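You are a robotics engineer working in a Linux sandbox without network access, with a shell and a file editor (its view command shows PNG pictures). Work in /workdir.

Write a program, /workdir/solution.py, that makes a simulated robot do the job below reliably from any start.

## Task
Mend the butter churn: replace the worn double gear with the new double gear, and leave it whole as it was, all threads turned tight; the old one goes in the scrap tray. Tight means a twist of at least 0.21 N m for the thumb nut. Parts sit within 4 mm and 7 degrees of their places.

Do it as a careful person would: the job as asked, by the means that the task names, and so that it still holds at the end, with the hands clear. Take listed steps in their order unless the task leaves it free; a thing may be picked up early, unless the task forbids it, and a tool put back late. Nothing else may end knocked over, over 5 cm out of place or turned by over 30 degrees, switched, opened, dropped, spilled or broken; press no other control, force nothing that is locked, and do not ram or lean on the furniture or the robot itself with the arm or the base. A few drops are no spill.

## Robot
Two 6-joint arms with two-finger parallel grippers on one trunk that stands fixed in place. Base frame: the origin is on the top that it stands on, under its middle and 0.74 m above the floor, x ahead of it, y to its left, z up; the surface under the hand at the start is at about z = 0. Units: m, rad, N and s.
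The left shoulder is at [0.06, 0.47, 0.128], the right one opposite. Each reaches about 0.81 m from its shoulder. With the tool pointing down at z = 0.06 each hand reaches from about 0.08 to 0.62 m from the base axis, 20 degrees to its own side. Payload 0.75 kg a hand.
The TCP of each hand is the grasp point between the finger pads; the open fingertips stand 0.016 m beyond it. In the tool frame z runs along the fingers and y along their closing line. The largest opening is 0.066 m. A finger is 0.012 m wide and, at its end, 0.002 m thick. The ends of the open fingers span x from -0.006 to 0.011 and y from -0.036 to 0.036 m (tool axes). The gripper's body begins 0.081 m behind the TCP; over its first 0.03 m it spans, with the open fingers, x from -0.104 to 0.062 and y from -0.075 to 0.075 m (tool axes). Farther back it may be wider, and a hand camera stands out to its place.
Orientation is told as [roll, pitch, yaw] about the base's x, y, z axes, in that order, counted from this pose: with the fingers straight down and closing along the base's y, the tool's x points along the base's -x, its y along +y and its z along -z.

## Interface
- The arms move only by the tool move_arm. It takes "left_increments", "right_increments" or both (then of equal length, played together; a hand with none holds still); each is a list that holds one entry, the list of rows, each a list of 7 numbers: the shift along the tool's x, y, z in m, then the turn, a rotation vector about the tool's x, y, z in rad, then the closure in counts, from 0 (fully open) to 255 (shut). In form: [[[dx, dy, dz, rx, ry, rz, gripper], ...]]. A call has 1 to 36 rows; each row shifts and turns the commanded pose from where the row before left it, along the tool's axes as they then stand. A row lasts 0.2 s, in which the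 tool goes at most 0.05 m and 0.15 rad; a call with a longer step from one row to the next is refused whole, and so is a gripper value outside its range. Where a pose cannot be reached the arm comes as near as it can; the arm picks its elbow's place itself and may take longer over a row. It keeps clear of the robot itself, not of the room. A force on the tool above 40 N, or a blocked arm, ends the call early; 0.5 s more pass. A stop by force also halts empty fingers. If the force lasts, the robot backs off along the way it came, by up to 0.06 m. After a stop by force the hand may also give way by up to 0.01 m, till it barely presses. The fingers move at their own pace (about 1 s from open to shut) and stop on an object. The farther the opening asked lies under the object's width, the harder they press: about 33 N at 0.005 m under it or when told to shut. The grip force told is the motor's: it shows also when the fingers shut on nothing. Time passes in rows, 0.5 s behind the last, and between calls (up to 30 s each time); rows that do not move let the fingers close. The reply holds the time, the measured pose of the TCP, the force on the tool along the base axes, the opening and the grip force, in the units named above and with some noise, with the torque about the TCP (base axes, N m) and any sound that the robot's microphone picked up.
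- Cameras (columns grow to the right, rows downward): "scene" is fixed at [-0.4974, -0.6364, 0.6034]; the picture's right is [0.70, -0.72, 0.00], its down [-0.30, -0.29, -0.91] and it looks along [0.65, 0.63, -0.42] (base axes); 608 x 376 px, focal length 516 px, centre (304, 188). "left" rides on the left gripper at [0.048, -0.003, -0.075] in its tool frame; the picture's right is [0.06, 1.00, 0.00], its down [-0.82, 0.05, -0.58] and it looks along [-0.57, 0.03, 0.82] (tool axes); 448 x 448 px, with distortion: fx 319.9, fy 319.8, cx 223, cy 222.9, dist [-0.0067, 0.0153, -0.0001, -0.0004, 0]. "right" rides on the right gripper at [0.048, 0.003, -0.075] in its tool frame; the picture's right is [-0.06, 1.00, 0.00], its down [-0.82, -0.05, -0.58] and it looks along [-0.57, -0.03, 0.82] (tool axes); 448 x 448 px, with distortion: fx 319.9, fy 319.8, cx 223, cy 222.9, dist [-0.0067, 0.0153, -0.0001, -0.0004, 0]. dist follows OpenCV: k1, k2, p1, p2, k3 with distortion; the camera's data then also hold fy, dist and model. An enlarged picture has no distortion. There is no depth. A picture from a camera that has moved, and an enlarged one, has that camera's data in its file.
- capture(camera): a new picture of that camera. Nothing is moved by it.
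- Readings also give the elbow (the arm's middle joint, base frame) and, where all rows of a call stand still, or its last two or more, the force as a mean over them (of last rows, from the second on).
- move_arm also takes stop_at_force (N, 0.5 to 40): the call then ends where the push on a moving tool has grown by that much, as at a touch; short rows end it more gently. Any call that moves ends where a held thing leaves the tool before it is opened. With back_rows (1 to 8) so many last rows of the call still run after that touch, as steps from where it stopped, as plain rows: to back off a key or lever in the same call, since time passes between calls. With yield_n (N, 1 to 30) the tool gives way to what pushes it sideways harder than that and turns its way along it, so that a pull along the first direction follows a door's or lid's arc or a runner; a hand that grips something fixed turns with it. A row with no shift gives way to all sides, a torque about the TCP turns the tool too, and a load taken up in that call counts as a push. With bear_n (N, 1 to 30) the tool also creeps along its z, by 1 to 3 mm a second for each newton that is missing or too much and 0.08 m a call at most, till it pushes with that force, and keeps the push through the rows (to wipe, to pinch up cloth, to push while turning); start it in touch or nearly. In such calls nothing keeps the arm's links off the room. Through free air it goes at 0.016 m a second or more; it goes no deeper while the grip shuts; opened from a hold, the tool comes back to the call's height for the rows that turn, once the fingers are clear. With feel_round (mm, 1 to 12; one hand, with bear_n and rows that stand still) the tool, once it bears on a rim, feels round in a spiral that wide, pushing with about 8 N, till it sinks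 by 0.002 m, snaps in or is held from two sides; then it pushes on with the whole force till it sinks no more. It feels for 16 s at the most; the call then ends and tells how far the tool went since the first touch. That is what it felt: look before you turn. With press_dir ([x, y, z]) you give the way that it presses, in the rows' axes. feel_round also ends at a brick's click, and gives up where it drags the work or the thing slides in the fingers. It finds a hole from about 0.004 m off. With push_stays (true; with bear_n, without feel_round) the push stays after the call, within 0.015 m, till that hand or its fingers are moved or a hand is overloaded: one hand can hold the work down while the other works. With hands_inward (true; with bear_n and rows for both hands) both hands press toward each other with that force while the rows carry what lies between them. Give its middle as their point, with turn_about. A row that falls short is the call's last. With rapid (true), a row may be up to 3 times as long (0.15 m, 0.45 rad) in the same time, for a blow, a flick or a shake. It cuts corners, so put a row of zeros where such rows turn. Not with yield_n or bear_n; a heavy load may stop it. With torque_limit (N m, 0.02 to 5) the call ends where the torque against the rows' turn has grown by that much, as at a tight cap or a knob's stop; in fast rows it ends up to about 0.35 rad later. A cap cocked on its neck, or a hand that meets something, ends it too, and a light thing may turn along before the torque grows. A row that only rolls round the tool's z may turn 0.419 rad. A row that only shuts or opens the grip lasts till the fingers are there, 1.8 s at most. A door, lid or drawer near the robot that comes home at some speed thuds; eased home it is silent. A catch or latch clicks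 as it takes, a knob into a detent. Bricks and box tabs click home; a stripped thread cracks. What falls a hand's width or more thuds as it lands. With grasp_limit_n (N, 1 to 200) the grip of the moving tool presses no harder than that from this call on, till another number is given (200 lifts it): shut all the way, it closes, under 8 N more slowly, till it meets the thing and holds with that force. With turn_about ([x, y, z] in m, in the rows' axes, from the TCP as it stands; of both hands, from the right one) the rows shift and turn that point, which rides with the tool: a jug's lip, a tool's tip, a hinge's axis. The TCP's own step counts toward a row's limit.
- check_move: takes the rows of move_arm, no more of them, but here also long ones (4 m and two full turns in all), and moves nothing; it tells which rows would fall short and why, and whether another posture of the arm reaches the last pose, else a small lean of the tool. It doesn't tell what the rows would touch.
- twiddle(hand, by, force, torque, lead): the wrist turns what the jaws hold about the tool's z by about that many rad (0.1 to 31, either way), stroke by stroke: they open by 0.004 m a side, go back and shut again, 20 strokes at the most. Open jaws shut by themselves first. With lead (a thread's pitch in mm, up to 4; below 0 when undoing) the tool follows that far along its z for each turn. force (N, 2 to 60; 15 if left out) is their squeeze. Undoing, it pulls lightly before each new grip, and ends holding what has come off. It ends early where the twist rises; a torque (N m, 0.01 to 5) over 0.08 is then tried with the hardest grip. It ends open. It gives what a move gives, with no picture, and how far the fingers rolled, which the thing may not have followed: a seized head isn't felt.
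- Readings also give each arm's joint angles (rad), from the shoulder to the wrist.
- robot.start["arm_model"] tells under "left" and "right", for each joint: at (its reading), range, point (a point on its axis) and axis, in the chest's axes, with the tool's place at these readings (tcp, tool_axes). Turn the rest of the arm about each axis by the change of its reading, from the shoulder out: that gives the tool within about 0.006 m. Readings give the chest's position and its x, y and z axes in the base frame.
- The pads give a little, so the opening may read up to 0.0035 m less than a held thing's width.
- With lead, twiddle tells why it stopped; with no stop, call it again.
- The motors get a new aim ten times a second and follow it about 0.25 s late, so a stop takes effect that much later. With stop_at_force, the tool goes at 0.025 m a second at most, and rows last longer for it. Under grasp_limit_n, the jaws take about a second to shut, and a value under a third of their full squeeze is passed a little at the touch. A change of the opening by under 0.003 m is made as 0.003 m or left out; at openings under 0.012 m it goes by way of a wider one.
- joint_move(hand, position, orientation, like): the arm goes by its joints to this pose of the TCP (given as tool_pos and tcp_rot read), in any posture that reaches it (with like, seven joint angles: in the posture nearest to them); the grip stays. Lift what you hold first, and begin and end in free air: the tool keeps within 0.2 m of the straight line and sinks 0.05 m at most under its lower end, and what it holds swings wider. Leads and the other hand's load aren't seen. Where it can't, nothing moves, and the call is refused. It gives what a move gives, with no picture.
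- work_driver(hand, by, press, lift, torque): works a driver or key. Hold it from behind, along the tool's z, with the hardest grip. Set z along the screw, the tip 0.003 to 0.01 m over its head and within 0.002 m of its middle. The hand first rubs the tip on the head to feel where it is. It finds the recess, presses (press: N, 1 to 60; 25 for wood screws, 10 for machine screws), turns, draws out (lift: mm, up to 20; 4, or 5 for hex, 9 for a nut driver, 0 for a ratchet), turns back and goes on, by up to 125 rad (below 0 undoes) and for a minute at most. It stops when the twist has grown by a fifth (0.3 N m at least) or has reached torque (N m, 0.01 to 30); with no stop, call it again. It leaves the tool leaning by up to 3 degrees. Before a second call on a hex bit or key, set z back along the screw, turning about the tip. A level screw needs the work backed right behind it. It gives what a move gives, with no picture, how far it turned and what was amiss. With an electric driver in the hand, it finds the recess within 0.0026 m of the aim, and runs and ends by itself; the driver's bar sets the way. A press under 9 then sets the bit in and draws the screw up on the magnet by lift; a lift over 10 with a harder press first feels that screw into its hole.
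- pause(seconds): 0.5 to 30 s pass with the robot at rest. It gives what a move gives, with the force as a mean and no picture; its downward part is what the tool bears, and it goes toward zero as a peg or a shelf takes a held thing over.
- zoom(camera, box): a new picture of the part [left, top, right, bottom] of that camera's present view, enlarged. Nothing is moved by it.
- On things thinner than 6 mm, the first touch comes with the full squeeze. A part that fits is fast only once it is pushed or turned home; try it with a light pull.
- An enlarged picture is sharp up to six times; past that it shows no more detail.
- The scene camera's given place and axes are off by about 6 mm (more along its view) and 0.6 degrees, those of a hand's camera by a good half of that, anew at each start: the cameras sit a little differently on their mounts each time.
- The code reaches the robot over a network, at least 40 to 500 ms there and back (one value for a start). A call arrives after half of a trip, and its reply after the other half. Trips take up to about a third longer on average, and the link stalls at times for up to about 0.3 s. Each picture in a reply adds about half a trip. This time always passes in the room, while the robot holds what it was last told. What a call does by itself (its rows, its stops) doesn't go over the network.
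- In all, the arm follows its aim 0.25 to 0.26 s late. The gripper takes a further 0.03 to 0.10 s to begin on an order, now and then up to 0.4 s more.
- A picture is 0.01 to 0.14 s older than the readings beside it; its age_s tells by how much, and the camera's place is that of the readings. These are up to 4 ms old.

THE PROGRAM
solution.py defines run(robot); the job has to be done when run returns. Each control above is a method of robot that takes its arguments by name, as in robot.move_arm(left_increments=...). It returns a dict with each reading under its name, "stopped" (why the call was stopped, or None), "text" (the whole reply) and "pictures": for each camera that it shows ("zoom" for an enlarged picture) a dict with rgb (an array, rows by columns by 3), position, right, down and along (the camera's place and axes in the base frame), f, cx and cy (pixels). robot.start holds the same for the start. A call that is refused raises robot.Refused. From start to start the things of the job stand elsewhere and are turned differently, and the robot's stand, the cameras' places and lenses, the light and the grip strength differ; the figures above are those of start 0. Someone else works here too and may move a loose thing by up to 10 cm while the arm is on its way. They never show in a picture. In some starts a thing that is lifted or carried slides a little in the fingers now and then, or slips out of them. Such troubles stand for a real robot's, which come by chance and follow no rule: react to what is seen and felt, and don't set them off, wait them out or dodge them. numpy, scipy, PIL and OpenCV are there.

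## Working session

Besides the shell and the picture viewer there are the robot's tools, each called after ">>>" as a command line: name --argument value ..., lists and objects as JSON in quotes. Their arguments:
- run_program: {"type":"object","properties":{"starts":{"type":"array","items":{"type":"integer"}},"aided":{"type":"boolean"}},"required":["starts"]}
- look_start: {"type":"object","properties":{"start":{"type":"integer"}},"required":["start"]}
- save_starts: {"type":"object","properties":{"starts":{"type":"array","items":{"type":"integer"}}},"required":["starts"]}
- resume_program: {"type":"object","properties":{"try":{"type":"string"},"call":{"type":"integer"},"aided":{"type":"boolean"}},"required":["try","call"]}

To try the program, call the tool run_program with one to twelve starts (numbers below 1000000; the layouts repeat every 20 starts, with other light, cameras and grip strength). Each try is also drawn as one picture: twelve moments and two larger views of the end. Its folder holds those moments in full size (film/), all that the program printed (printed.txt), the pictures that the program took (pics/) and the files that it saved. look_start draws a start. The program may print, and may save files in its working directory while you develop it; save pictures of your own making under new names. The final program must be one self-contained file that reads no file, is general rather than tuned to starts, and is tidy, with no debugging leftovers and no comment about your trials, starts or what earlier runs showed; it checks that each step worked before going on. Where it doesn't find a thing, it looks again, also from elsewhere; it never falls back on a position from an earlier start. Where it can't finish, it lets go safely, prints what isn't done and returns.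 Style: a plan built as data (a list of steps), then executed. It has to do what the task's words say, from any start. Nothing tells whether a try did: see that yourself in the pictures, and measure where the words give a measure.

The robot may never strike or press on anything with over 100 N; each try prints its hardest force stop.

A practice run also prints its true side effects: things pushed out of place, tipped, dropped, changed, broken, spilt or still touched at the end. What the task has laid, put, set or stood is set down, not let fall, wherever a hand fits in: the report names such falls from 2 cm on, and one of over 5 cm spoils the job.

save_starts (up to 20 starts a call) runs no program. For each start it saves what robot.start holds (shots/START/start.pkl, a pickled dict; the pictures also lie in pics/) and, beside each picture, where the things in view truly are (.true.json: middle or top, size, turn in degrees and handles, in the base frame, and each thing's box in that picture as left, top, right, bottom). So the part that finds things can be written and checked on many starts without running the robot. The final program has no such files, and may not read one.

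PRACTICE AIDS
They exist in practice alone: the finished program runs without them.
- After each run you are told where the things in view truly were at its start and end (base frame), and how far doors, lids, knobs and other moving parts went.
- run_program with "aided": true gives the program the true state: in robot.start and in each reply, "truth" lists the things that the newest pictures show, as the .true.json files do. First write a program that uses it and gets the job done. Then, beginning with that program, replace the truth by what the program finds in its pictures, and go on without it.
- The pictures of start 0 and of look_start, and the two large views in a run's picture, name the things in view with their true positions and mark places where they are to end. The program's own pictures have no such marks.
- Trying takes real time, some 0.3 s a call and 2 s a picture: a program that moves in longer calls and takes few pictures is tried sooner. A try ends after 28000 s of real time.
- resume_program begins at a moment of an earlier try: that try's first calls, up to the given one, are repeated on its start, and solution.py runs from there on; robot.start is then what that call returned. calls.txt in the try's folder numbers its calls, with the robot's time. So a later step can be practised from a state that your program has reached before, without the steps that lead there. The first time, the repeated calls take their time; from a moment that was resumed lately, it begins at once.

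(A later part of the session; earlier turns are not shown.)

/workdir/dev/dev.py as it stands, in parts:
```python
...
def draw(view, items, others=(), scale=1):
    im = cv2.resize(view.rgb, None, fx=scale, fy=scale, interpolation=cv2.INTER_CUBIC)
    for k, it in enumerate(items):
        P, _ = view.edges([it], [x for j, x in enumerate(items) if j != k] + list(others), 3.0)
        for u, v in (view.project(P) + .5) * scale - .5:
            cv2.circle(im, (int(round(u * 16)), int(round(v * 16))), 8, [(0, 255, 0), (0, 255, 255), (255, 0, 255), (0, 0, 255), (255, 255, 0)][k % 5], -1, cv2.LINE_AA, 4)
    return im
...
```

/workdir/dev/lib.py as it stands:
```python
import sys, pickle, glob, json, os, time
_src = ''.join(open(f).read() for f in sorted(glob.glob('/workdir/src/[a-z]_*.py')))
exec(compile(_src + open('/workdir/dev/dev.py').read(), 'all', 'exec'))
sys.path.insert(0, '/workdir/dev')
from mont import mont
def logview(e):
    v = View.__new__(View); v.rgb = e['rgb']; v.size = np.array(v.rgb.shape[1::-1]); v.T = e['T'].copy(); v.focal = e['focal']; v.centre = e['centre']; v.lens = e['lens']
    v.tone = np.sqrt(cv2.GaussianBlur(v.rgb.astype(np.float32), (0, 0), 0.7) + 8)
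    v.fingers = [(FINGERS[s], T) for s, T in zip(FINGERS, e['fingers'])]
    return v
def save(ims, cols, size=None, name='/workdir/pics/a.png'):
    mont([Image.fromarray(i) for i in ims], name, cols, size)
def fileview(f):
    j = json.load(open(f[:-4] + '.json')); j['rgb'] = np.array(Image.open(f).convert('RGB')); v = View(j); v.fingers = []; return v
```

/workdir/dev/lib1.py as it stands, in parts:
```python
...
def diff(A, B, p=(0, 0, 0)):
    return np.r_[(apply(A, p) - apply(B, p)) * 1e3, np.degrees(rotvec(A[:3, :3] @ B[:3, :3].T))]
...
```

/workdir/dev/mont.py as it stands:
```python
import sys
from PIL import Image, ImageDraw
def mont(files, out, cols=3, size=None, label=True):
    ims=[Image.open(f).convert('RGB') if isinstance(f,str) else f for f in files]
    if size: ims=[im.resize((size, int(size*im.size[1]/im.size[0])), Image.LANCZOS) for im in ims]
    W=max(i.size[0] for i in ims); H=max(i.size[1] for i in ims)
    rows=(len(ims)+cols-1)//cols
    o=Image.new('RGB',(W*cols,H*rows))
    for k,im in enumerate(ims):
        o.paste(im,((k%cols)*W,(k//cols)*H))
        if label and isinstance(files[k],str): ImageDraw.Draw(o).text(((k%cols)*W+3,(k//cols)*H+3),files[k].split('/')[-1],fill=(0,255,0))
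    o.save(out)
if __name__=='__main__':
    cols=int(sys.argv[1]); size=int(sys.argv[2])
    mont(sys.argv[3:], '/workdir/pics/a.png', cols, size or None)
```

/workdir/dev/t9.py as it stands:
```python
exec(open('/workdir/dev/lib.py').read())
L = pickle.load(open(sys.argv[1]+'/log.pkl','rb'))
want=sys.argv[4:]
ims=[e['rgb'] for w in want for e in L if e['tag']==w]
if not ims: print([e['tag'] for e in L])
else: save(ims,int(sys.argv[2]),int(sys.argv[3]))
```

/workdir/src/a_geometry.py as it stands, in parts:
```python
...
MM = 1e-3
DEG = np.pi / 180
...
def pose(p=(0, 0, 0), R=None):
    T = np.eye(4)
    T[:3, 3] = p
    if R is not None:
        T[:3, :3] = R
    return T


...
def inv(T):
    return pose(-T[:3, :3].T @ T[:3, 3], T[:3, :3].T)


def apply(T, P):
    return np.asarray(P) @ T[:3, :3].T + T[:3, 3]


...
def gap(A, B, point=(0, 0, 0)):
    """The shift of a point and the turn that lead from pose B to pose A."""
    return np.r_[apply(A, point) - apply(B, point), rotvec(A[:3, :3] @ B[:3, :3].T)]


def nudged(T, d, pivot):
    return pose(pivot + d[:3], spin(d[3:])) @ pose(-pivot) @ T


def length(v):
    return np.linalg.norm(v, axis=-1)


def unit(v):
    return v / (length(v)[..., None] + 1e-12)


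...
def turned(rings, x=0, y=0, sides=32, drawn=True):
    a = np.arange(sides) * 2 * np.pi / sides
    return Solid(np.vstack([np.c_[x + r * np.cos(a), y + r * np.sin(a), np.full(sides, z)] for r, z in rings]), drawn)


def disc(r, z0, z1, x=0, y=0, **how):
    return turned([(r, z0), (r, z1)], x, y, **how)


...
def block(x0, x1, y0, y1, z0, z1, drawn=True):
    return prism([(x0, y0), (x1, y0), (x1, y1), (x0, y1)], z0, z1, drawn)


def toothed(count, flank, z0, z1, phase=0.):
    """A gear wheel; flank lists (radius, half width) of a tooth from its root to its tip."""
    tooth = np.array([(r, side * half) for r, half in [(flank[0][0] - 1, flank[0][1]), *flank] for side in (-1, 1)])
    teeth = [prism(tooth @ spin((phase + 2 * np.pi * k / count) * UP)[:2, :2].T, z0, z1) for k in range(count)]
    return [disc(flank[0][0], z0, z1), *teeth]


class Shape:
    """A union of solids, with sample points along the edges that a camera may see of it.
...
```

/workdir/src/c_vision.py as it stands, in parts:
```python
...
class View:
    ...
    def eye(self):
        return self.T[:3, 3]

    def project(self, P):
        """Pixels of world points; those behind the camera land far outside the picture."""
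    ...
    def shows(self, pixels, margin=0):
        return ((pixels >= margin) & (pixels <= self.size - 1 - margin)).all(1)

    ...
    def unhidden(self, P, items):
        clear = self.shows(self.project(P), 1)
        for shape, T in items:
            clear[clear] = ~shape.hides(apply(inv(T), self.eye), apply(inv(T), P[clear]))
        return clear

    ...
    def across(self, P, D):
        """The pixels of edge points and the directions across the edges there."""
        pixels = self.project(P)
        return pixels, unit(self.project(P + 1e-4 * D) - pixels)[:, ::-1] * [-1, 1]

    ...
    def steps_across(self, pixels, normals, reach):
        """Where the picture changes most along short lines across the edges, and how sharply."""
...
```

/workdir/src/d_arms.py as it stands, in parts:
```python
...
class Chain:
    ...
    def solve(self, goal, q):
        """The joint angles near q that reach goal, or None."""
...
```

```bash
cd /workdir; for d in runs/014*; do echo $d; head -6 $d/out.txt | cut -c1-150; grep -A1 "at sc" $d/out.txt | grep miss;  sed -n '/== cgear/,$p' $d/out.txt | cut -c1-150; done
```

```text
runs/014_start2
fingers 0.9916317991631799 [-1.66  4.89  1.35 -0.29  0.15 -0.43]
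  see v0 sc 0.84 n 477 change [21.25  3.74 -4.48 -2.03 -5.18  1.11] level [-0.02 -0.   -0.03]
  see v1 sc 0.90 n 668 change [ 0.18 -0.15  0.53 -0.01 -0.15 -0.06] level [ 0.2  -0.   -0.06]
  see v2 sc 0.79 n 547 change [-0.64 -1.27 -2.18 -0.42  0.32 -0.11] level [-0.77 -0.01 -0.05]
  see v3 sc 0.84 n 441 change [-0.77  0.33  0.14 -0.04 -0.02  0.01] level [-0.08 -0.01 -0.03]
bias [-0.   -0.6  -0.4   5.57  0.96  0.95] [-0.02  0.3  -0.06 -0.25 -0.09  0.03]
   miss [ 0.11 -0.19 -1.4  -0.53  0.21  0.02]
   miss [-0.75 -0.81 -0.25  0.11 -0.07  0.19]
   miss [ 0.41 -0.4   0.47  0.36  0.06  0.1 ]
   miss [ 1.2  -0.64  1.23 -0.06  0.23 -0.36]
   miss [0.71 0.2  1.11 0.13 0.12 0.18]
   miss [ 3.04 -0.85 -2.39 -0.81  0.14 -0.57]
   miss [ 0.35 -0.67 -2.26 -0.29  0.14  0.12]
   miss [ 0.39 -1.02 -0.21 -0.3   0.12 -0.46]
== cgear
  see cgear above sc 0.97 n 171 change [-0.45  0.55 -0.08 -0.87  0.03 -0.9 ] level [-0.29 -0.05 -0.13]
  see cgear near sc 0.97 n 170 change [ 0.71 -0.23  0.11  0.21 -0.14 -0.05] level [-0.18  0.16 -0.27]
  see cgear at sc 0.95 n 173 change [ 0.06  0.15  0.01 -0.08  0.12 -0.02] level [-0.16  0.08 -0.14]
   miss [ 0.35 -0.67 -2.26 -0.29  0.14  0.12]
gripped r t 349.2 p [189.95 -90.02 185.61] F [-0.6 -2.9 -0.5] M [0.07 0.01 0.05] w 16.9 gf 33.0 lead [-0.25  0.89  0.1 ]  
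lifted r t 350.9 p [189.76 -89.27 203.54] F [-0.3 -1.  -3.3] M [ 0.11 -0.03 -0.03] w 16.9 gf 33.3 lead [0.07 0.09 4.02]  
  see cgear lifted sc 0.96 n 143 change [-0.39  0.01 -0.05 -0.11 -0.07  0.02] level [-0.2  -0.03 -0.21]
over spot r t 357.2 p [ 125.57 -293.72   58.  ] F [ 1.2  0.4 -0.5] M [-0.08  0.02  0.05] w 16.9 gf 33.1 lead [-0.01  2.57  0.31]  
low r t 358.7 p [ 123.09 -290.94   37.6 ] F [-0.2  0.  -0.3] M [-0.07  0.03 -0.05] w 16.9 gf 33.3 lead [0.45 2.37 0.14]  
down r t 360.1 p [ 122.24 -293.68   31.41] F [0.  1.6 1.3] M [0.1  0.11 0.01] w 16.9 gf 33.5 lead [0. 0. 0.] stopped in row 4 (right hand): the force 
   bottom z -0.328585977950685
[('new double gear', [0.271, 0.092, 0.011], -134.0, 0), ('crank gear', [0.129, -0.305, 0.029], -101.0, 0), ('gear bridge', [0.014, -0.208, 0.018], 5.0
== worn
  see worn above sc 0.84 n 514 change [ 0.21 -0.76 -0.19  0.05 -0.32  0.16] level [-0.4   0.   -0.49]
  see worn near sc 0.84 n 599 change [-0.04  0.07  0.29 -0.11  0.08 -0.15] level [-0.12 -0.11 -0.38]
  see worn at sc 0.82 n 586 change [ 0.46  0.29 -0.08  0.03  0.01  0.02] level [-0.2  -0.08 -0.36]
   miss [ 0.39 -1.02 -0.21 -0.3   0.12 -0.46]
gripped r t 378.4 p [160.62 -88.2  171.51] F [-0.5 -0.4  0.4] M [ 0.04 -0.02  0.  ] w 22.2 gf 32.5 lead [0.36 1.15 3.93]  
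lifted r t 380.3 p [160.51 -87.28 196.96] F [-0.9 -0.9 -2.3] M [ 0.06 -0.04  0.  ] w 22.2 gf 33.1 lead [0.21 0.14 2.9 ]  
  see worn lifted sc 0.85 n 564 change [-0.39  0.11  0.09 -0.01  0.02  0.07] level [-0.12 -0.08 -0.32]
over spot r t 389.1 p [ -49.42 -292.05   56.18] F [-0.5  0.3  0.7] M [-0.04  0.02  0.03] w 22.2 gf 33.2 lead [-1.24  2.14  0.22]  
low r t 391.0 p [ -57.14 -287.     33.45] F [ 1.8 -2.   0.6] M [-0.05 -0.03 -0.03] w 22.2 gf 33.1 lead [-0.65  1.12  0.03]  
down r t 392.8 p [ -59.83 -282.14   27.86] F [-0.5  1.3  2.8] M [-0.09  0.09 -0.03] w 22.2 gf 33.1 lead [0. 0. 0.] stopped in row 6 (right hand): the 
   bottom z -2.0269315142473694
[('new double gear', [0.271, 0.092, 0.011], -134.0, 0), ('crank gear', [0.129, -0.305, 0.029], -101.0, 0), ('gear bridge', [0.014, -0.208, 0.018], 5.0
  see bare0 sc 0.92 n 263 change [-0.2  -0.07  0.46  0.03  0.26  0.25] level [ 0.33 -0.05 -0.06]
  see bare1 sc 0.93 n 434 change [ 0.23  0.73  0.91 -0.13 -0.64 -0.1 ] level [ 1.23 -0.19 -0.67]
  see bare2 sc 0.91 n 279 change [-0.27 -0.65 -1.59  0.2   0.88 -0.09] level [-0.34  0.01  0.2 ]
  see bare3 sc 0.88 n 280 change [ 0.92  0.03 -0.39  0.1  -0.12 -0.29] level [-0.51  0.11  0.07]
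bias [-0.   -0.65 -0.34  5.8   0.99  0.95] [ 0.22  0.9  -0.22 -0.04 -0.02  0.03]
runs/014_start22
fingers 0.9912280701754386 [-2.3   1.02  7.35 -0.24 -0.01  0.06]
  see v0 sc 0.90 n 509 change [20.51  3.1  -4.15 -2.14 -5.3   1.14] level [-0.02 -0.   -0.03]
  see v1 sc 0.95 n 704 change [ 0.21 -0.77 -0.02  0.13 -0.18 -0.06] level [ 0.03  0.06 -0.06]
  see v2 sc 0.89 n 603 change [-0.27 -0.93 -1.91 -0.32  0.25 -0.05] level [-0.87  0.02 -0.07]
  see v3 sc 0.92 n 488 change [-0.72 -0.29  0.66 -0.13  0.05  0.05] level [ 0.18 -0.07  0.02]
bias [ 0.01 -0.61 -0.3   5.7   0.96  1.03] [ 0.11  0.15  0.14 -0.22 -0.11  0.03]
   miss [-0.62 -0.18 -1.11 -0.22  0.34  0.3 ]
   miss [ 0.22 -0.24  2.73  0.58 -0.63 -0.07]
   miss [ 0.18 -0.91  0.28 -0.05 -0.04  0.  ]
   miss [-0.17 -1.28  0.37  0.08 -0.07  0.33]
   miss [-0.09 -1.66 -1.63 -0.01  0.19  0.32]
   miss [-1.05 -1.03 -2.41 -0.29  0.12  0.07]
   miss [ 0.01 -2.15 -0.79 -0.39  0.08 -0.36]
   miss [-0.6   0.23 -0.74  0.21  0.05  0.01]
== cgear
  see cgear above sc 0.99 n 174 change [-0.33 -0.01 -0.02 -0.14 -0.12 -0.68] level [-0.01 -0.05 -0.14]
  see cgear near sc 0.99 n 169 change [ 0.55 -0.31 -0.28  0.2  -0.11 -0.12] level [-0.27  0.15 -0.25]
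  see cgear at sc 0.98 n 178 change [ 0.13  0.13 -0.1   0.09  0.02 -0.03] level [-0.36  0.23 -0.22]
   miss [ 0.01 -2.15 -0.79 -0.39  0.08 -0.36]
gripped r t 355.5 p [189.36 -92.05 187.33] F [ 0.2 -2.3  1.1] M [-0.01 -0.04 -0.01] w 16.9 gf 32.4 lead [ 1.27  0.92 -0.7 ]  
lifted r t 357.2 p [189.46 -90.78 208.65] F [-1.1 -1.7 -2.8] M [0.09 0.   0.  ] w 16.9 gf 32.8 lead [ 0.6  -1.44  0.65]  
  see cgear lifted sc 1.00 n 158 change [-0.18 -0.    0.07 -0.06 -0.03  0.07] level [-0.28  0.17 -0.25]
over spot r t 363.7 p [ 124.03 -289.43   58.93] F [0.3 0.3 0.2] M [-0.03  0.01  0.  ] w 16.9 gf 33.6 lead [0.47 2.17 0.19]  
low r t 365.0 p [ 122.6  -291.22   39.77] F [0.5 0.6 0. ] M [-0.07  0.03 -0.01] w 16.9 gf 33.0 lead [0.86 2.33 0.23]  
down r t 366.6 p [ 121.91 -293.26   33.14] F [-0.2  1.9 -0.2] M [ 0.13  0.06 -0.02] w 16.9 gf 32.7 lead [0. 0. 0.] stopped in row 4 (right hand): the 
   bottom z -0.5342337815616924
[('new double gear', [0.271, 0.092, 0.011], -134.0, 0), ('crank gear', [0.129, -0.302, 0.029], -101.0, 0), ('gear bridge', [0.015, -0.211, 0.018], 5.0
== worn
  see worn above sc 0.91 n 564 change [ 0.17 -0.02  0.12 -0.3  -0.07  0.06] level [-0.18 -0.11 -0.29]
  see worn near sc 0.92 n 611 change [ 0.2   0.19  0.17 -0.01 -0.   -0.06] level [-0.02 -0.12 -0.27]
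  see worn at sc 0.94 n 593 change [ 0.04 -0.25 -0.46 -0.02  0.   -0.04] level [-0.47 -0.13 -0.26]
   miss [-0.6   0.23 -0.74  0.21  0.05  0.01]
gripped r t 384.5 p [159.3  -88.5  170.74] F [0.  0.6 3.9] M [ 0.04 -0.06  0.  ] w 22.2 gf 32.7 lead [ 0.26 -0.47 -2.67]  
lifted r t 386.6 p [158.51 -88.05 193.28] F [ 0.3  0.2 -1.8] M [ 0.06 -0.04  0.02] w 22.2 gf 33.0 lead [0.92 0.12 4.18]  
  see worn lifted sc 0.92 n 594 change [-0.5  -0.59  0.3   0.26 -0.12  0.24] level [-0.18  0.12 -0.35]
over spot r t 395.6 p [ -51.04 -287.53   55.2 ] F [ 0.  -0.1  1.3] M [-0.03 -0.04  0.05] w 22.2 gf 32.7 lead [-1.28  2.13  0.19]  
low r t 397.1 p [ -58.33 -281.99   36.17] F [0.3 0.  1.5] M [-0.06  0.   -0.05] w 22.2 gf 32.9 lead [-0.91  1.46  0.03]  
down r t 398.9 p [ -57.93 -284.1    27.73] F [0.5 0.2 3. ] M [ 0.12  0.16 -0.01] w 22.2 gf 32.8 lead [0. 0. 0.] stopped in row 6 (right hand): the for
   bottom z -1.6279289851617271
[('new double gear', [0.271, 0.092, 0.011], -134.0, 0), ('crank gear', [0.129, -0.302, 0.029], -101.0, 0), ('gear bridge', [0.015, -0.211, 0.018], 5.0
  see bare0 sc 0.97 n 271 change [-0.35  0.09  0.32 -0.26  0.26  0.22] level [ 0.14 -0.13 -0.09]
  see bare1 sc 0.96 n 455 change [ 0.25  0.34  0.33  0.32 -0.04 -0.04] level [ 0.45  0.16 -0.12]
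  see bare2 sc 0.95 n 290 change [-0.31 -0.43 -0.66  0.01  0.13  0.01] level [-0.2   0.17  0.  ]
  see bare3 sc 0.96 n 319 change [ 0.98 -0.85 -0.24 -0.33  0.01 -0.25] level [-0.22 -0.15 -0.  ]
bias [ 0.05 -0.61 -0.4   5.77  1.13  0.81] [ 0.14  0.05  0.17 -0.13  0.07  0.02]
```

```bash
cd /workdir && python3 dev/t9.py runs/014_start22 4 380 "cgear seatedz" "cgear heldz" "cgear tablez" "worn seatedz" "worn heldz" "worn tablez" barez barepostz && python3 - <<'EOF'
from PIL import Image
im=Image.open('/workdir/pics/a.png'); print(im.size); im.crop((0,0,1520,1140)).save('/workdir/pics/a.png')
EOF
```

```text
(1520, 1520)
```

View /workdir/pics/a.png

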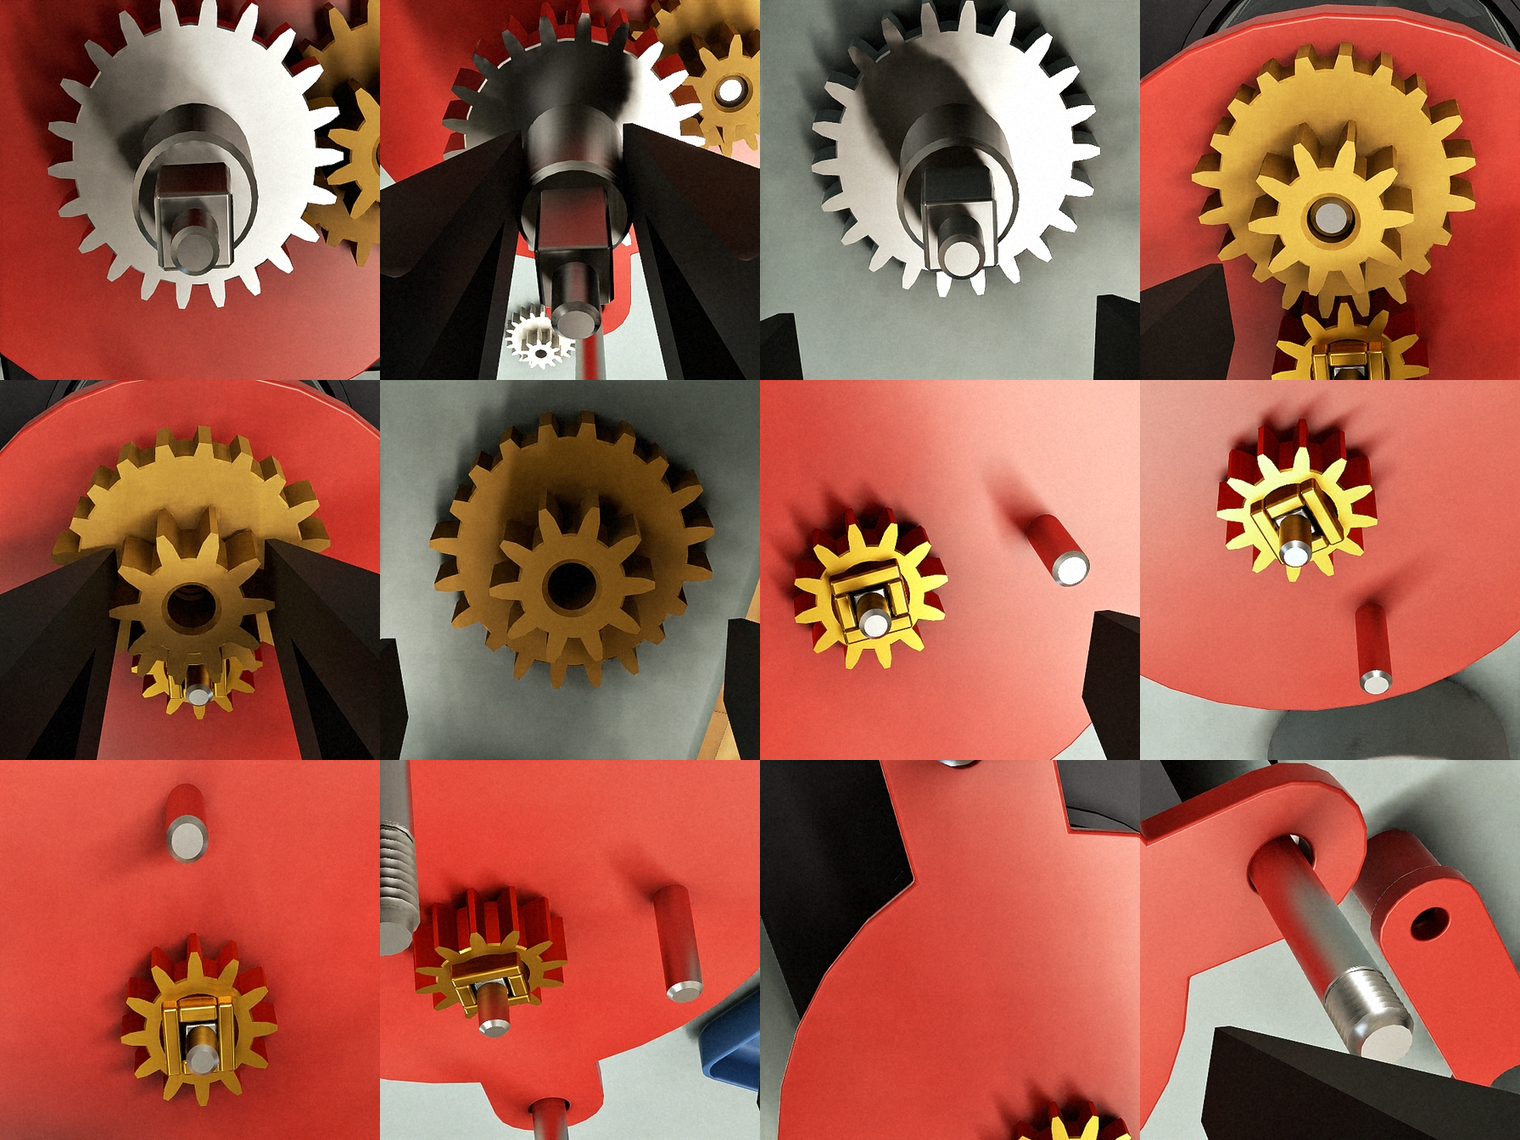

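```bash
cd /workdir && cat dev/shapefit.py
```

```text
from vis import *
from scipy.spatial import cKDTree
def shapefit(build, par, sd, views, poses, rounds=(3,1.5,.8,.8), share=None, psig=(.01,.1), verbose=True):
    """build(par)->dict of shapes ; views: list of (View, fn(shapes, T)->[(shape,T)...]); poses: list of T; share[k]= pose index of the view"""
    names=list(sd); par=dict(par); par0=dict(par); poses=[p.copy() for p in poses]; poses0=[p.copy() for p in poses]
    share=share or list(range(len(views)))
    n=len(names); N=n+6*len(poses)
    for blur in rounds:
        base=build(par); alts=[]
        for k in names:
            q=dict(par); q[k]+=.05; alts.append(build(q))
        # motion of each edge sample per parameter
        mot={}
        for key,sh in base.items():
            M=np.zeros((len(sh.P),3,n))
            for j,al in enumerate(alts):
                a=al[key]
                if len(a.P)==len(sh.P) and np.allclose(a.P,sh.P,atol=1e-9): continue
                feat=lambda s:np.c_[s.P,(s.N1+s.N2)*1e-3,s.K]
                _,m=cKDTree(feat(a)).query(feat(sh))
                d=a.P[m]-sh.P; d-=a.T[m]*(d*a.T[m]).sum(1)[:,None]
                d[np.linalg.norm(d,axis=1)>2e-4]=0
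                M[:,:,j]=d/.05
            mot[id(sh)]=M
        Js,ats,sts=[],[],[]; piv=[None]*len(poses)
        for (v,fn),k in zip(views,share):
            items=fn(base,poses[k])
            if piv[k] is None: piv[k]=apply(items[0][1],items[0][0].P.mean(0))
            for a,(sh,T) in enumerate(items):
                if len(sh.P)==0: continue
                i=seen_edges(v,sh,T,[x for b,x in enumerate(items) if b!=a],3.0)
                if len(i)<3: continue
                uv,t,nn,J=edge_lines(v,sh,T,i,piv[k])
                at,st=peaks(*profiles(v,uv,t,nn,int(3*blur+2)))
                JJ=np.zeros((len(i),N)); JJ[:,n+6*k:n+6*k+6]=J
                JJ[:,:n]=np.einsum('ia,iaj->ij',J[:,:3]@T[:3,:3],mot[id(sh)][i])
                Js.append(JJ); ats.append(at); sts.append(st)
        J=np.vstack(Js); at=np.vstack(ats); st=np.vstack(sts)
        prior=np.r_[[1/sd[k]**2 for k in names],np.tile(np.repeat(1/np.array(psig)**2,3),len(poses))]
        gone=np.r_[[par[k]-par0[k] for k in names],np.zeros(6*len(poses))]
        for k in range(len(poses)):
            gone[n+6*k:n+6*k+6]=np.r_[piv[k]-apply(poses0[k]@inv(poses[k]),piv[k]),rotvec(poses[k][:3,:3]@poses0[k][:3,:3].T)]
        d=np.zeros(N)
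        for _ in range(15):
            r=at-(J@d)[:,None]; w=st*np.exp(-.5*(r/blur)**2); w/=w.sum(1,keepdims=True)+.15
            H=(J.T*w.sum(1))@J/(4*blur**2)+np.diag(prior)
            d+=np.linalg.solve(H,J.T@(w*r).sum(1)/(4*blur**2)-prior*(gone+d))
        for j,k in enumerate(names): par[k]+=d[j]
        for k in range(len(poses)): poses[k]=nudge(poses[k],d[n+6*k:n+6*k+6],piv[k])
        if verbose: print('blur',blur,'inl',round(((st>.15)&(np.abs(r)<1)).any(1).mean(),3),'rms',round(np.sqrt((w*r*r).sum()/w.sum()),3))
    s=np.sqrt(np.diag(np.linalg.inv(H)))
    if verbose: print(', '.join(f'{k}={par[k]:.2f}({s[j]:.2f})' for j,k in enumerate(names)))
    return par,poses
```

```bash
cd /workdir && python3 - <<'EOF'
import json
seen={}
for k in (1,3,8,11):
    for x in json.load(open(f'/workdir/shots/{k}/pics/000_scene.true.json')):
        if 'size' in x and x['name'] not in seen: seen[x['name']]=1; print(x['name'],x['size'],x.get('foot_top_z'))
EOF
cat > dev/sf.py <<'EOF'
exec(open('/workdir/dev/lib.py').read())
from scipy.spatial import cKDTree
def seen_idx(v, shape, T, others, spacing=3.):
    sight = apply(inv(T), v.eye) - shape.points
    front = (sight * shape.normals).sum(1) > 0
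    i = np.flatnonzero((front != ((sight * shape.other_normals).sum(1) > 0)) | (shape.sharp & front))
    P, D = apply(T, shape.points[i]), shape.tangents[i] @ T[:3, :3].T
    px = v.project(P); span = length(v.project(P + D * shape.lengths[i, None]) - px) * v.shows(px, 4)
    i = i[np.diff(np.floor(np.r_[0, np.cumsum(span)] / spacing)) > 0]
    out = unit(shape.normals[i] + shape.other_normals[i])
    return i[v.unhidden(apply(T, shape.points[i] + .3 * MM * unit(sight[i]) + .1 * MM * out), [(shape, T)] + others)]
def shapefit(build, par, views, poses, rounds=(4, 2.5, 1.5, .8), psig=(.002, .02), pivot=(0, 0, .15)):
    """par: name -> (value, sd); build(p) -> dict name -> Shape (group frame); views: (view, pose index, [names], extra occluders)"""
    names = [k for k in par if par[k][1] > 0]; sd = {k: par[k][1] for k in names}; p = {k: v[0] for k, v in par.items()}; p0 = dict(p)
    poses = [T.copy() for T in poses]; poses0 = [T.copy() for T in poses]; n = len(names); N = n + 6 * len(poses)
    for blur in rounds:
        base = build(p); mot = {k: np.zeros((len(s.points), 3, n)) for k, s in base.items()}
        for j, k in enumerate(names):
            alt = build({**p, k: p[k] + .05})
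            for key, sh in base.items():
                a = alt[key]
                if a is sh or (len(a.points) == len(sh.points) and np.allclose(a.points, sh.points, atol=1e-9)): continue
                feat = lambda s: np.c_[s.points, (s.normals + s.other_normals) * 1e-3]
                _, m = cKDTree(feat(a)).query(feat(sh)); d = a.points[m] - sh.points; d -= a.tangents[m] * (d * a.tangents[m]).sum(1)[:, None]
                d[length(d) > 2e-4] = 0; mot[key][:, :, j] = d / .05
        Js, ats, sts = [], [], []
        for v, k, keys, extra in views:
            T = poses[k]; c = apply(T, pivot)
            for key in keys:
                sh = base[key]; i = seen_idx(v, sh, T, [(base[o], T) for o in keys if o != key] + list(extra) + v.fingers)
                if len(i) < 3: continue
                P = apply(T, sh.points[i]); px, nn = v.across(P, sh.tangents[i] @ T[:3, :3].T)
                sft = np.stack([((v.project(P + 1e-5 * e) - px) * nn).sum(1) * 1e5 for e in np.eye(3)], 1)
                J = np.zeros((len(i), N)); J[:, n + 6 * k:n + 6 * k + 6] = np.c_[sft, np.cross(P - c, sft)]
                J[:, :n] = np.einsum('ia,iaj->ij', sft @ T[:3, :3], mot[key][i])
                z = np.sqrt(v.focal[0] / 320)
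                at, st = v.steps_across(px, nn, int(3 * blur * z + 2)); Js.append(J / z); ats.append(at / z); sts.append(st)
        J, at, st = np.vstack(Js), np.vstack(ats), np.vstack(sts)
        prior = np.r_[[sd[k] ** -2 for k in names], np.tile(np.repeat(np.array(psig) ** -2., 3), len(poses))]
        gone = np.r_[[p[k] - p0[k] for k in names], np.concatenate([gap(a, b, pivot) for a, b in zip(poses, poses0)])]; d = np.zeros(N)
        for _ in range(15):
            r = at - (J @ d)[:, None]; w = st * np.exp(-.5 * (r / blur) ** 2); w /= w.sum(1, keepdims=True) + .15
            H = (J.T * w.sum(1)) @ J / (4 * blur ** 2) + np.diag(prior)
            d += np.linalg.solve(H, J.T @ (w * r).sum(1) / (4 * blur ** 2) - prior * (gone + d))
        for j, k in enumerate(names): p[k] += d[j]
        for k in range(len(poses)): poses[k] = nudged(poses[k], d[n + 6 * k:n + 6 * k + 6], apply(poses[k], pivot))
    s = np.sqrt(np.diag(np.linalg.inv(H)))
    print('inl %.2f rms %.2f' % (((st > .15) & (np.abs(r) < 1)).any(1).mean(), np.sqrt((w * r * r).sum() / w.sum())), ', '.join(f'{k}={p[k]:.2f}({s[j]:.2f})' for j, k in enumerate(names)))
    return p, poses
import functools
def memo(f):
    cache = {}
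    def g(p, *keys):
        key = tuple(p[k] for k in keys)
        if key not in cache: cache[key] = f(*key)
        return cache[key]
    return g
def load(run): return pickle.load(open(f'/workdir/runs/{run}/log.pkl', 'rb'))
EOF
cat > dev/f1.py <<'EOF'
exec(open('/workdir/dev/sf.py').read())
L = [e for e in load('014_start22') if e['tag'].startswith('bare')]
def plate(R,z0,hw,er,px): return Shape([disc(R,z0,142),block(-px,px,-hw,hw,z0,142),*(disc(er,z0,142,x) for x in (-px,px))])
def studs(px,r,top,ch,sx,sy): return Shape([turned([(r,142),(r,top-ch),(r-ch,top)],x+sx,sy,sides=24) for x in (-px,px)])
def pin(r,top,ch,x,y): return Shape([turned([(r,142),(r,top-ch),(r-ch,top)],x,y,sides=24)])
def small(r0,h0,r1,h1,r2,h2,top,ph): return Shape(toothed(12,[(r0,h0),(r1,h1),(r2,h2)],142,top,ph*DEG))
def base(a,b,h): return Shape([block(-a,a,-b,b,0,h),disc(50,22,134,drawn=False),*(disc(7.2,22,134.5,x) for x in (-72,72))])
plate,studs,pin,small,base=map(memo,(plate,studs,pin,small,base))
def build(p): return dict(plate=plate(p,'R','z0','hw','er','px'),studs=studs(p,'px','sr','st','sc','sx','sy'),pin=pin(p,'pr','pt','pc','pinx','piny'),stub=pin(p,'qr','qt','qc','qx','qy'),small=small(p,'r0','h0','r1','h1','r2','h2','gt','ph'),base=base(p,'a','b','h'))
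par=dict(R=(56,.5),z0=(134.5,.5),hw=(12.85,.5),er=(12.7,.5),px=(72,.02),sr=(4,.5),st=(191,1),sc=(1,.3),sx=(0,.5),sy=(0,.5),pr=(2.5,.3),pt=(162,1),pc=(.7,.3),pinx=(0,.5),piny=(-32.5,.5),qr=(2.5,.3),qt=(162,1),qc=(.7,.3),qx=(0,.5),qy=(0,.5),
  r0=(9.5,.5),h0=(1.3,.3),r1=(12,0),h1=(1.1,.3),r2=(13.6,.5),h2=(.4,.3),gt=(152,1),ph=(0,5),a=(96,1),b=(67,1),h=(22,1))
views=[];poses=[]
for k in range(0,len(L),5):
    poses.append(L[k]['C'])
    for e in (L[k],L[k+2],L[k+4]): views.append((logview(e),len(poses)-1,['plate','studs','pin','stub','small','base'],[]))
p,poses=shapefit(build,par,views,poses)
b=build(p); save([draw(v,[(b[k],poses[i]) for k in keys],v.fingers) for v,i,keys,_ in [views[j] for j in (1,4,10,5)]],4,400)
EOF
time python3 dev/f1.py
```

```text
inl 0.96 rms 0.52 R=55.88(0.04), z0=134.57(0.08), hw=12.94(0.02), er=12.91(0.04), px=72.00(0.02), sr=3.96(0.01), st=191.28(0.08), sc=0.96(0.03), sx=-0.55(0.04), sy=-0.02(0.03), pr=2.99(0.02), pt=162.09(0.09), pc=0.74(0.05), pinx=-0.01(0.04), piny=-32.54(0.04), qr=2.75(0.03), qt=161.22(0.10), qc=0.03(0.06), qx=-0.33(0.05), qy=0.08(0.04), r0=9.57(0.03), h0=1.39(0.03), h1=1.17(0.03), r2=13.71(0.02), h2=0.53(0.02), gt=151.17(0.04), ph=-0.01(0.06), a=95.42(0.22), b=66.58(0.14), h=23.63(0.47)
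real	0m9.128s
user	0m8.955s
sys	0m0.183s
```

View /workdir/pics/a.png

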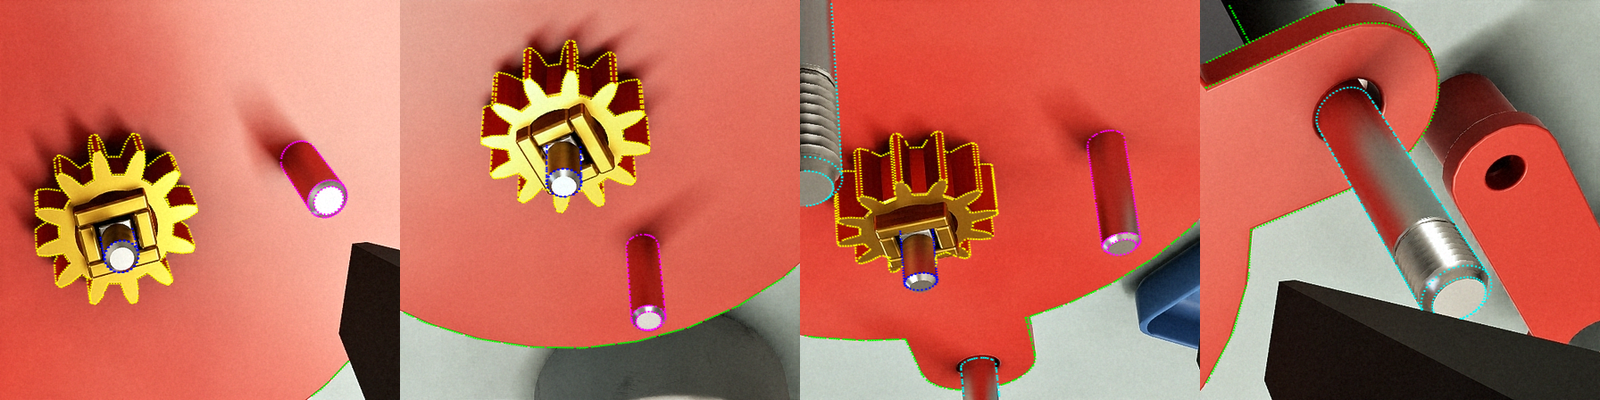

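```bash
cd /workdir && python3 - <<'EOF'
import json
seen={}
for k in (1,3,8,11):
    t=json.load(open(f'/workdir/shots/{k}/pics/000_scene.true.json')); t=t if isinstance(t,list) else t['things']
    for x in t:
        if 'size' in x and x['name'] not in seen and 'g' != x['name'][0:1]+'x': seen[x['name']]=1; print(x['name'],x['size'],x.get('foot_top_z'),end='; ')
EOF
cat > dev/f2.py <<'EOF'
exec(open('/workdir/dev/sf.py').read())
def cg(r0,h0,h1,r2,h2,t,ph,sr,s1,sc,q,s2,ur,uc,top): return Shape([*toothed(22,[(r0,h0),(22,h1),(r2,h2)],0,t,ph*DEG),turned([(sr,t),(sr,s1-sc),(sr-sc,s1)]),block(-q,q,-q,q,s1,s2),turned([(ur,s2),(ur,top-uc),(ur-uc,top)],sides=24)])
cg=memo(cg); K='r0 h0 h1 r2 h2 t ph sr s1 sc q s2 ur uc top'.split()
par=dict(r0=(19.5,.5),h0=(1.5,.3),h1=(1.15,.3),r2=(23.7,.05),h2=(.55,.3),t=(9,1),ph=(PH:=float(sys.argv[1]),3),sr=(8.7,.5),s1=(33,2),sc=(.8,.3),q=(5,.5),s2=(48,2),ur=(3.2,.5),uc=(.8,.3),top=(57,.05))
views=[];poses=[]
for run in ('014_start22','014_start2'):
    L={e['tag']:e for e in load(run)}
    for tag,T in (('cgear seated',L['cgear seated']['C']@pose([0,0,.154])),('cgear held',L['cgear held']['held']),('cgear table',L['cgear table']['put'])):
        poses.append(T); views.append((logview(L[tag+'z']),len(poses)-1,['g'],[]))
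p,poses=shapefit(lambda p:dict(g=cg(p,*K)),par,views,poses,psig=(.001,.02),pivot=(0,0,.02),rounds=(5,4,2.5,1.5,.8))
ims=[draw(v,[(cg(p,*K),poses[i])],v.fingers) for v,i,_,_ in views[:3]]
def dg(r0,h0,h1,r2,h2,t,ph,a0,b0,b1,a2,b2,top,ph2,br,br2): return Shape([*toothed(20,[(r0,h0),(20,h1),(r2,h2)],0,t,ph*DEG),*toothed(10,[(a0,b0),(10,b1),(a2,b2)],t,top,ph2*DEG)],rims=[(br,top)])
dg=memo(dg); K='r0 h0 h1 r2 h2 t ph a0 b0 b1 a2 b2 top ph2 br br2'.split()
par=dict(r0=(17.5,.5),h0=(1.5,.3),h1=(1.15,.3),r2=(21.7,.05),h2=(.55,.3),t=(9,1),ph=(float(sys.argv[2]),3),a0=(7.5,.5),b0=(1.3,.3),b1=(1.15,.3),a2=(11.7,.3),b2=(.5,.3),top=(22,1),ph2=(float(sys.argv[3]),3),br=(4,.5),br2=(3,0))
views=[];poses=[]
for run in ('014_start22','014_start2'):
    L={e['tag']:e for e in load(run)}
    for tag,T in (('worn seated',L['worn seated']['C']@pose([0,-.0325,.142])),('worn held',L['worn held']['held']),('worn table',L['worn table']['put'])):
        poses.append(T); views.append((logview(L[tag+'z']),len(poses)-1,['g'],[]))
p,poses=shapefit(lambda p:dict(g=dg(p,*K)),par,views,poses,psig=(.001,.02),pivot=(0,0,.012),rounds=(5,4,2.5,1.5,.8))
ims+=[draw(v,[(dg(p,*K),poses[i])],v.fingers) for v,i,_,_ in views[:3]]
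save(ims,3,448)
EOF
echo; python3 dev/f2.py 0 0 0
```

```text
churn frame [0.194, 0.136, 0.191] [0.0, 0.191]; churn jar [0.1, 0.1, 0.111] [0.022, 0.133]; churn paddle [0.069, 0.069, 0.135] [0.027, 0.162]; gear plate [0.17, 0.112, 0.028] [0.134, 0.162]; small gear [0.027, 0.027, 0.012] [0.142, 0.154]; new double gear [0.043, 0.043, 0.022] [0.0, 0.022]; crank gear [0.047, 0.047, 0.057] [0.154, 0.211]; gear bridge [0.17, 0.036, 0.036] [0.142, 0.178]; crank collar [0.03, 0.03, 0.009] [0.178, 0.187]; churn crank [0.025, 0.09, 0.042] [0.187, 0.229]; crank cap [0.022, 0.022, 0.015] [0.203, 0.218]; thumb nut [0.03, 0.03, 0.015] [0.178, 0.193]; worn double gear [0.043, 0.043, 0.022] [0.142, 0.164]; churn scrap [0.104, 0.084] None; window gable [0.158, 0.007, 0.125] [0.01, 0.135]; leaflet [0.42, 0.193, 0.265] [0.0, 0.265]; scrap tray [0.11, 0.09, 0.022] [0.0, 0.022]; 
inl 0.74 rms 0.69 r0=23.47(0.04), h0=1.30(0.05), h1=1.15(0.30), r2=23.65(0.04), h2=0.45(0.10), t=7.07(0.18), ph=-6.80(0.26), sr=8.06(0.02), s1=33.62(0.09), sc=0.02(0.02), q=4.87(0.02), s2=49.04(0.08), ur=3.01(0.02), uc=-0.07(0.03), top=56.99(0.05)
inl 0.72 rms 0.71 r0=20.78(0.04), h0=2.23(0.04), h1=1.15(0.30), r2=21.61(0.04), h2=0.04(0.08), t=5.40(0.18), ph=0.30(0.42), a0=8.01(0.03), b0=1.44(0.03), b1=1.28(0.02), a2=12.21(0.03), b2=0.56(0.02), top=17.11(0.21), ph2=0.08(0.42), br=3.45(0.02)
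```

View /workdir/pics/a.png

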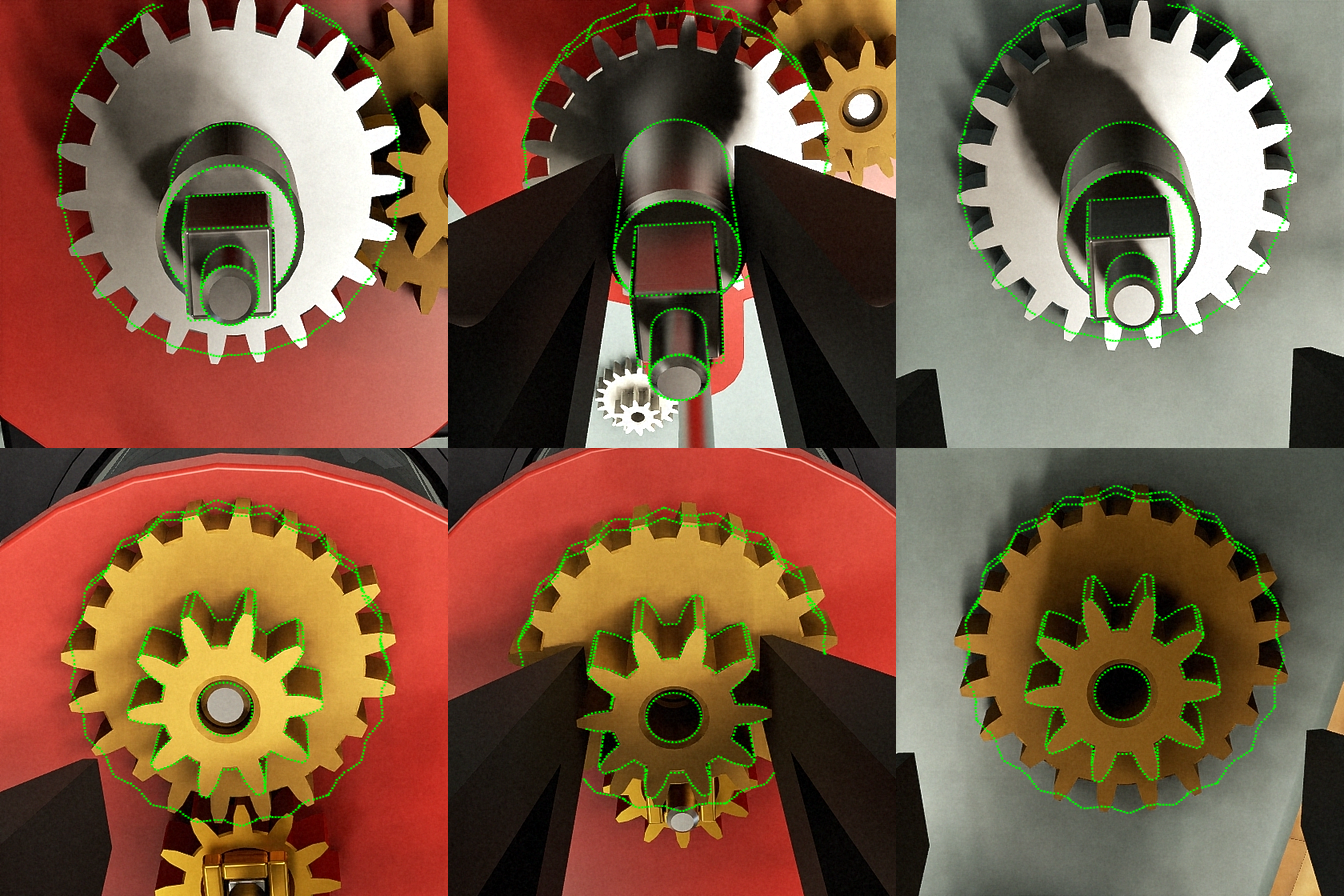

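```bash
cd /workdir && sed -i 's/\*toothed(10,\[(a0,b0),(10,b1),(a2,b2)\],t,top,ph2\*DEG)\]/disc(a0,t,br2),*toothed(10,[(a0,b0),(10,b1),(a2,b2)],br2,top,ph2*DEG)]/; s/br2=(3,0)/br2=(11,1)/; s/top=(22,1)/top=(22,.2)/; s/rounds=(5,4,2.5,1.5,.8)/rounds=(3,2.5,2,1.5,.8,.8)/; s/sr=(8.7,.5)/sr=(9,.3)/;s/sc=(.8,.3)/sc=(1,.1)/;s/uc=(.8,.3)/uc=(.8,.1)/' dev/f2.py && python3 dev/f2.py 8.18 9 0
cat > dev/f3.py <<'EOF'
exec(open('/workdir/dev/sf.py').read())
RUNS=[{e['tag']:e for e in load(r)} for r in ('014_start22','014_start2')]
ims=[]
def fit(name, f, par, z, pos=(0,0), zoom='z', tags=('seated','held','table'), piv=.008):
    f=memo(f); K=list(par); views=[];poses=[]
    for L in RUNS:
        for t in tags:
            e=L[f'{name} {t}']; T=e['C']@pose([*pos,z]) if t=='seated' else e['held'] if t=='held' else e['put']
            poses.append(T); views.append((logview(L[f'{name} {t}{zoom}']),len(poses)-1,['g'],[]))
    print(name,end=' '); p,poses=shapefit(lambda p:dict(g=f(p,*K)),par,views,poses,psig=(.001,.02),pivot=(0,0,piv),rounds=(3,2.5,2,1.5,.8,.8))
    ims.extend(draw(v,[(f(p,*K),poses[i])],v.fingers) for v,i,_,_ in views[1:3])
fit('nut1',lambda r,z0,top,b1,b0:Shape([disc(9,0,z0),disc(r,z0,top)],rims=[(b1,top)]),dict(r=(14.75,.03),z0=(5,1),top=(15,.05),b1=(5.3,.5),b0=(4,0)),.178,(.072,0))
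fit('collar',lambda r,c,top,b1:Shape([turned([(r,0),(r,top-c),(r-c,top)])],rims=[(b1,top)]),dict(r=(15,.03),c=(.5,.2),top=(9,.3),b1=(10.6,.5)),.178)
fit('cap',lambda r,c,top,c2:Shape([turned([(r,0),(r,top-c),(r-c2,top)])]),dict(r=(10.9,.3),c=(1.6,.3),top=(15,.1),c2=(1.6,.3)),.203)
def crank(h,top,w,a0,a1,cy,cr,cc,hy,hr,ht,q): return Shape([block(-h,h,-h,h,0,top),block(-w,w,-20,47.8,a0,a1),turned([(cr-cc,0),(cr,cc),(cr,16-cc),(cr-cc,16)],y=cy),turned([(6,a1),(hr,15),(hr,37),(6,ht)],y=hy)],rims=[])
fit('crank',crank,dict(h=(11.4,.1),top=(16,.1),w=(6,.5),a0=(5.5,1),a1=(10,1),cy=(-28,.5),cr=(12.5,.2),cc=(2,.3),hy=(40,.5),hr=(9,.3),ht=(42,.2),q=(5,0)),.187,zoom='')
save(ims,4,380,'/workdir/pics/b.png')
EOF
python3 dev/f3.py; python3 -c "
import sys; sys.path.insert(0,'/workdir/dev')
from PIL import Image
a=Image.open('/workdir/pics/a.png').resize((1140,760)); b=Image.open('/workdir/pics/b.png').resize((1140,570)); o=Image.new('RGB',(1140,1330)); o.paste(a,(0,0)); o.paste(b,(0,760)); o.save('/workdir/pics/a.png')"
```

```text
inl 0.96 rms 0.50 r0=19.58(0.03), h0=1.44(0.02), h1=1.19(0.02), r2=23.72(0.04), h2=0.54(0.02), t=8.93(0.08), ph=8.23(0.20), sr=8.97(0.02), s1=32.52(0.07), sc=0.97(0.02), q=4.86(0.02), s2=48.24(0.08), ur=3.02(0.02), uc=0.78(0.03), top=57.03(0.05)
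inl 0.81 rms 0.53 r0=17.78(0.04), h0=1.42(0.02), h1=1.04(0.02), r2=21.75(0.04), h2=0.58(0.02), t=8.93(0.08), ph=9.03(0.40), a0=7.73(0.03), b0=1.42(0.03), b1=1.17(0.02), a2=11.73(0.03), b2=0.53(0.02), top=21.55(0.11), ph2=0.01(0.40), br=3.32(0.02), br2=11.60(0.12)
nut1 inl 0.87 rms 0.74 r=14.77(0.03), z0=5.02(0.14), top=15.01(0.05), b1=4.22(0.02)
collar inl 0.98 rms 0.54 r=15.01(0.03), c=0.02(0.02), top=8.84(0.11), b1=10.33(0.02)
cap inl 0.95 rms 0.41 r=11.02(0.04), c=2.06(0.06), top=15.02(0.09), c2=1.96(0.02)
crank inl 0.92 rms 0.51 h=11.35(0.04), top=15.96(0.09), w=5.66(0.06), a0=5.50(1.00), a1=9.78(0.29), cy=-27.99(0.09), cr=12.59(0.04), cc=2.00(0.04), hy=39.96(0.18), hr=9.06(0.06), ht=42.25(0.13)
```

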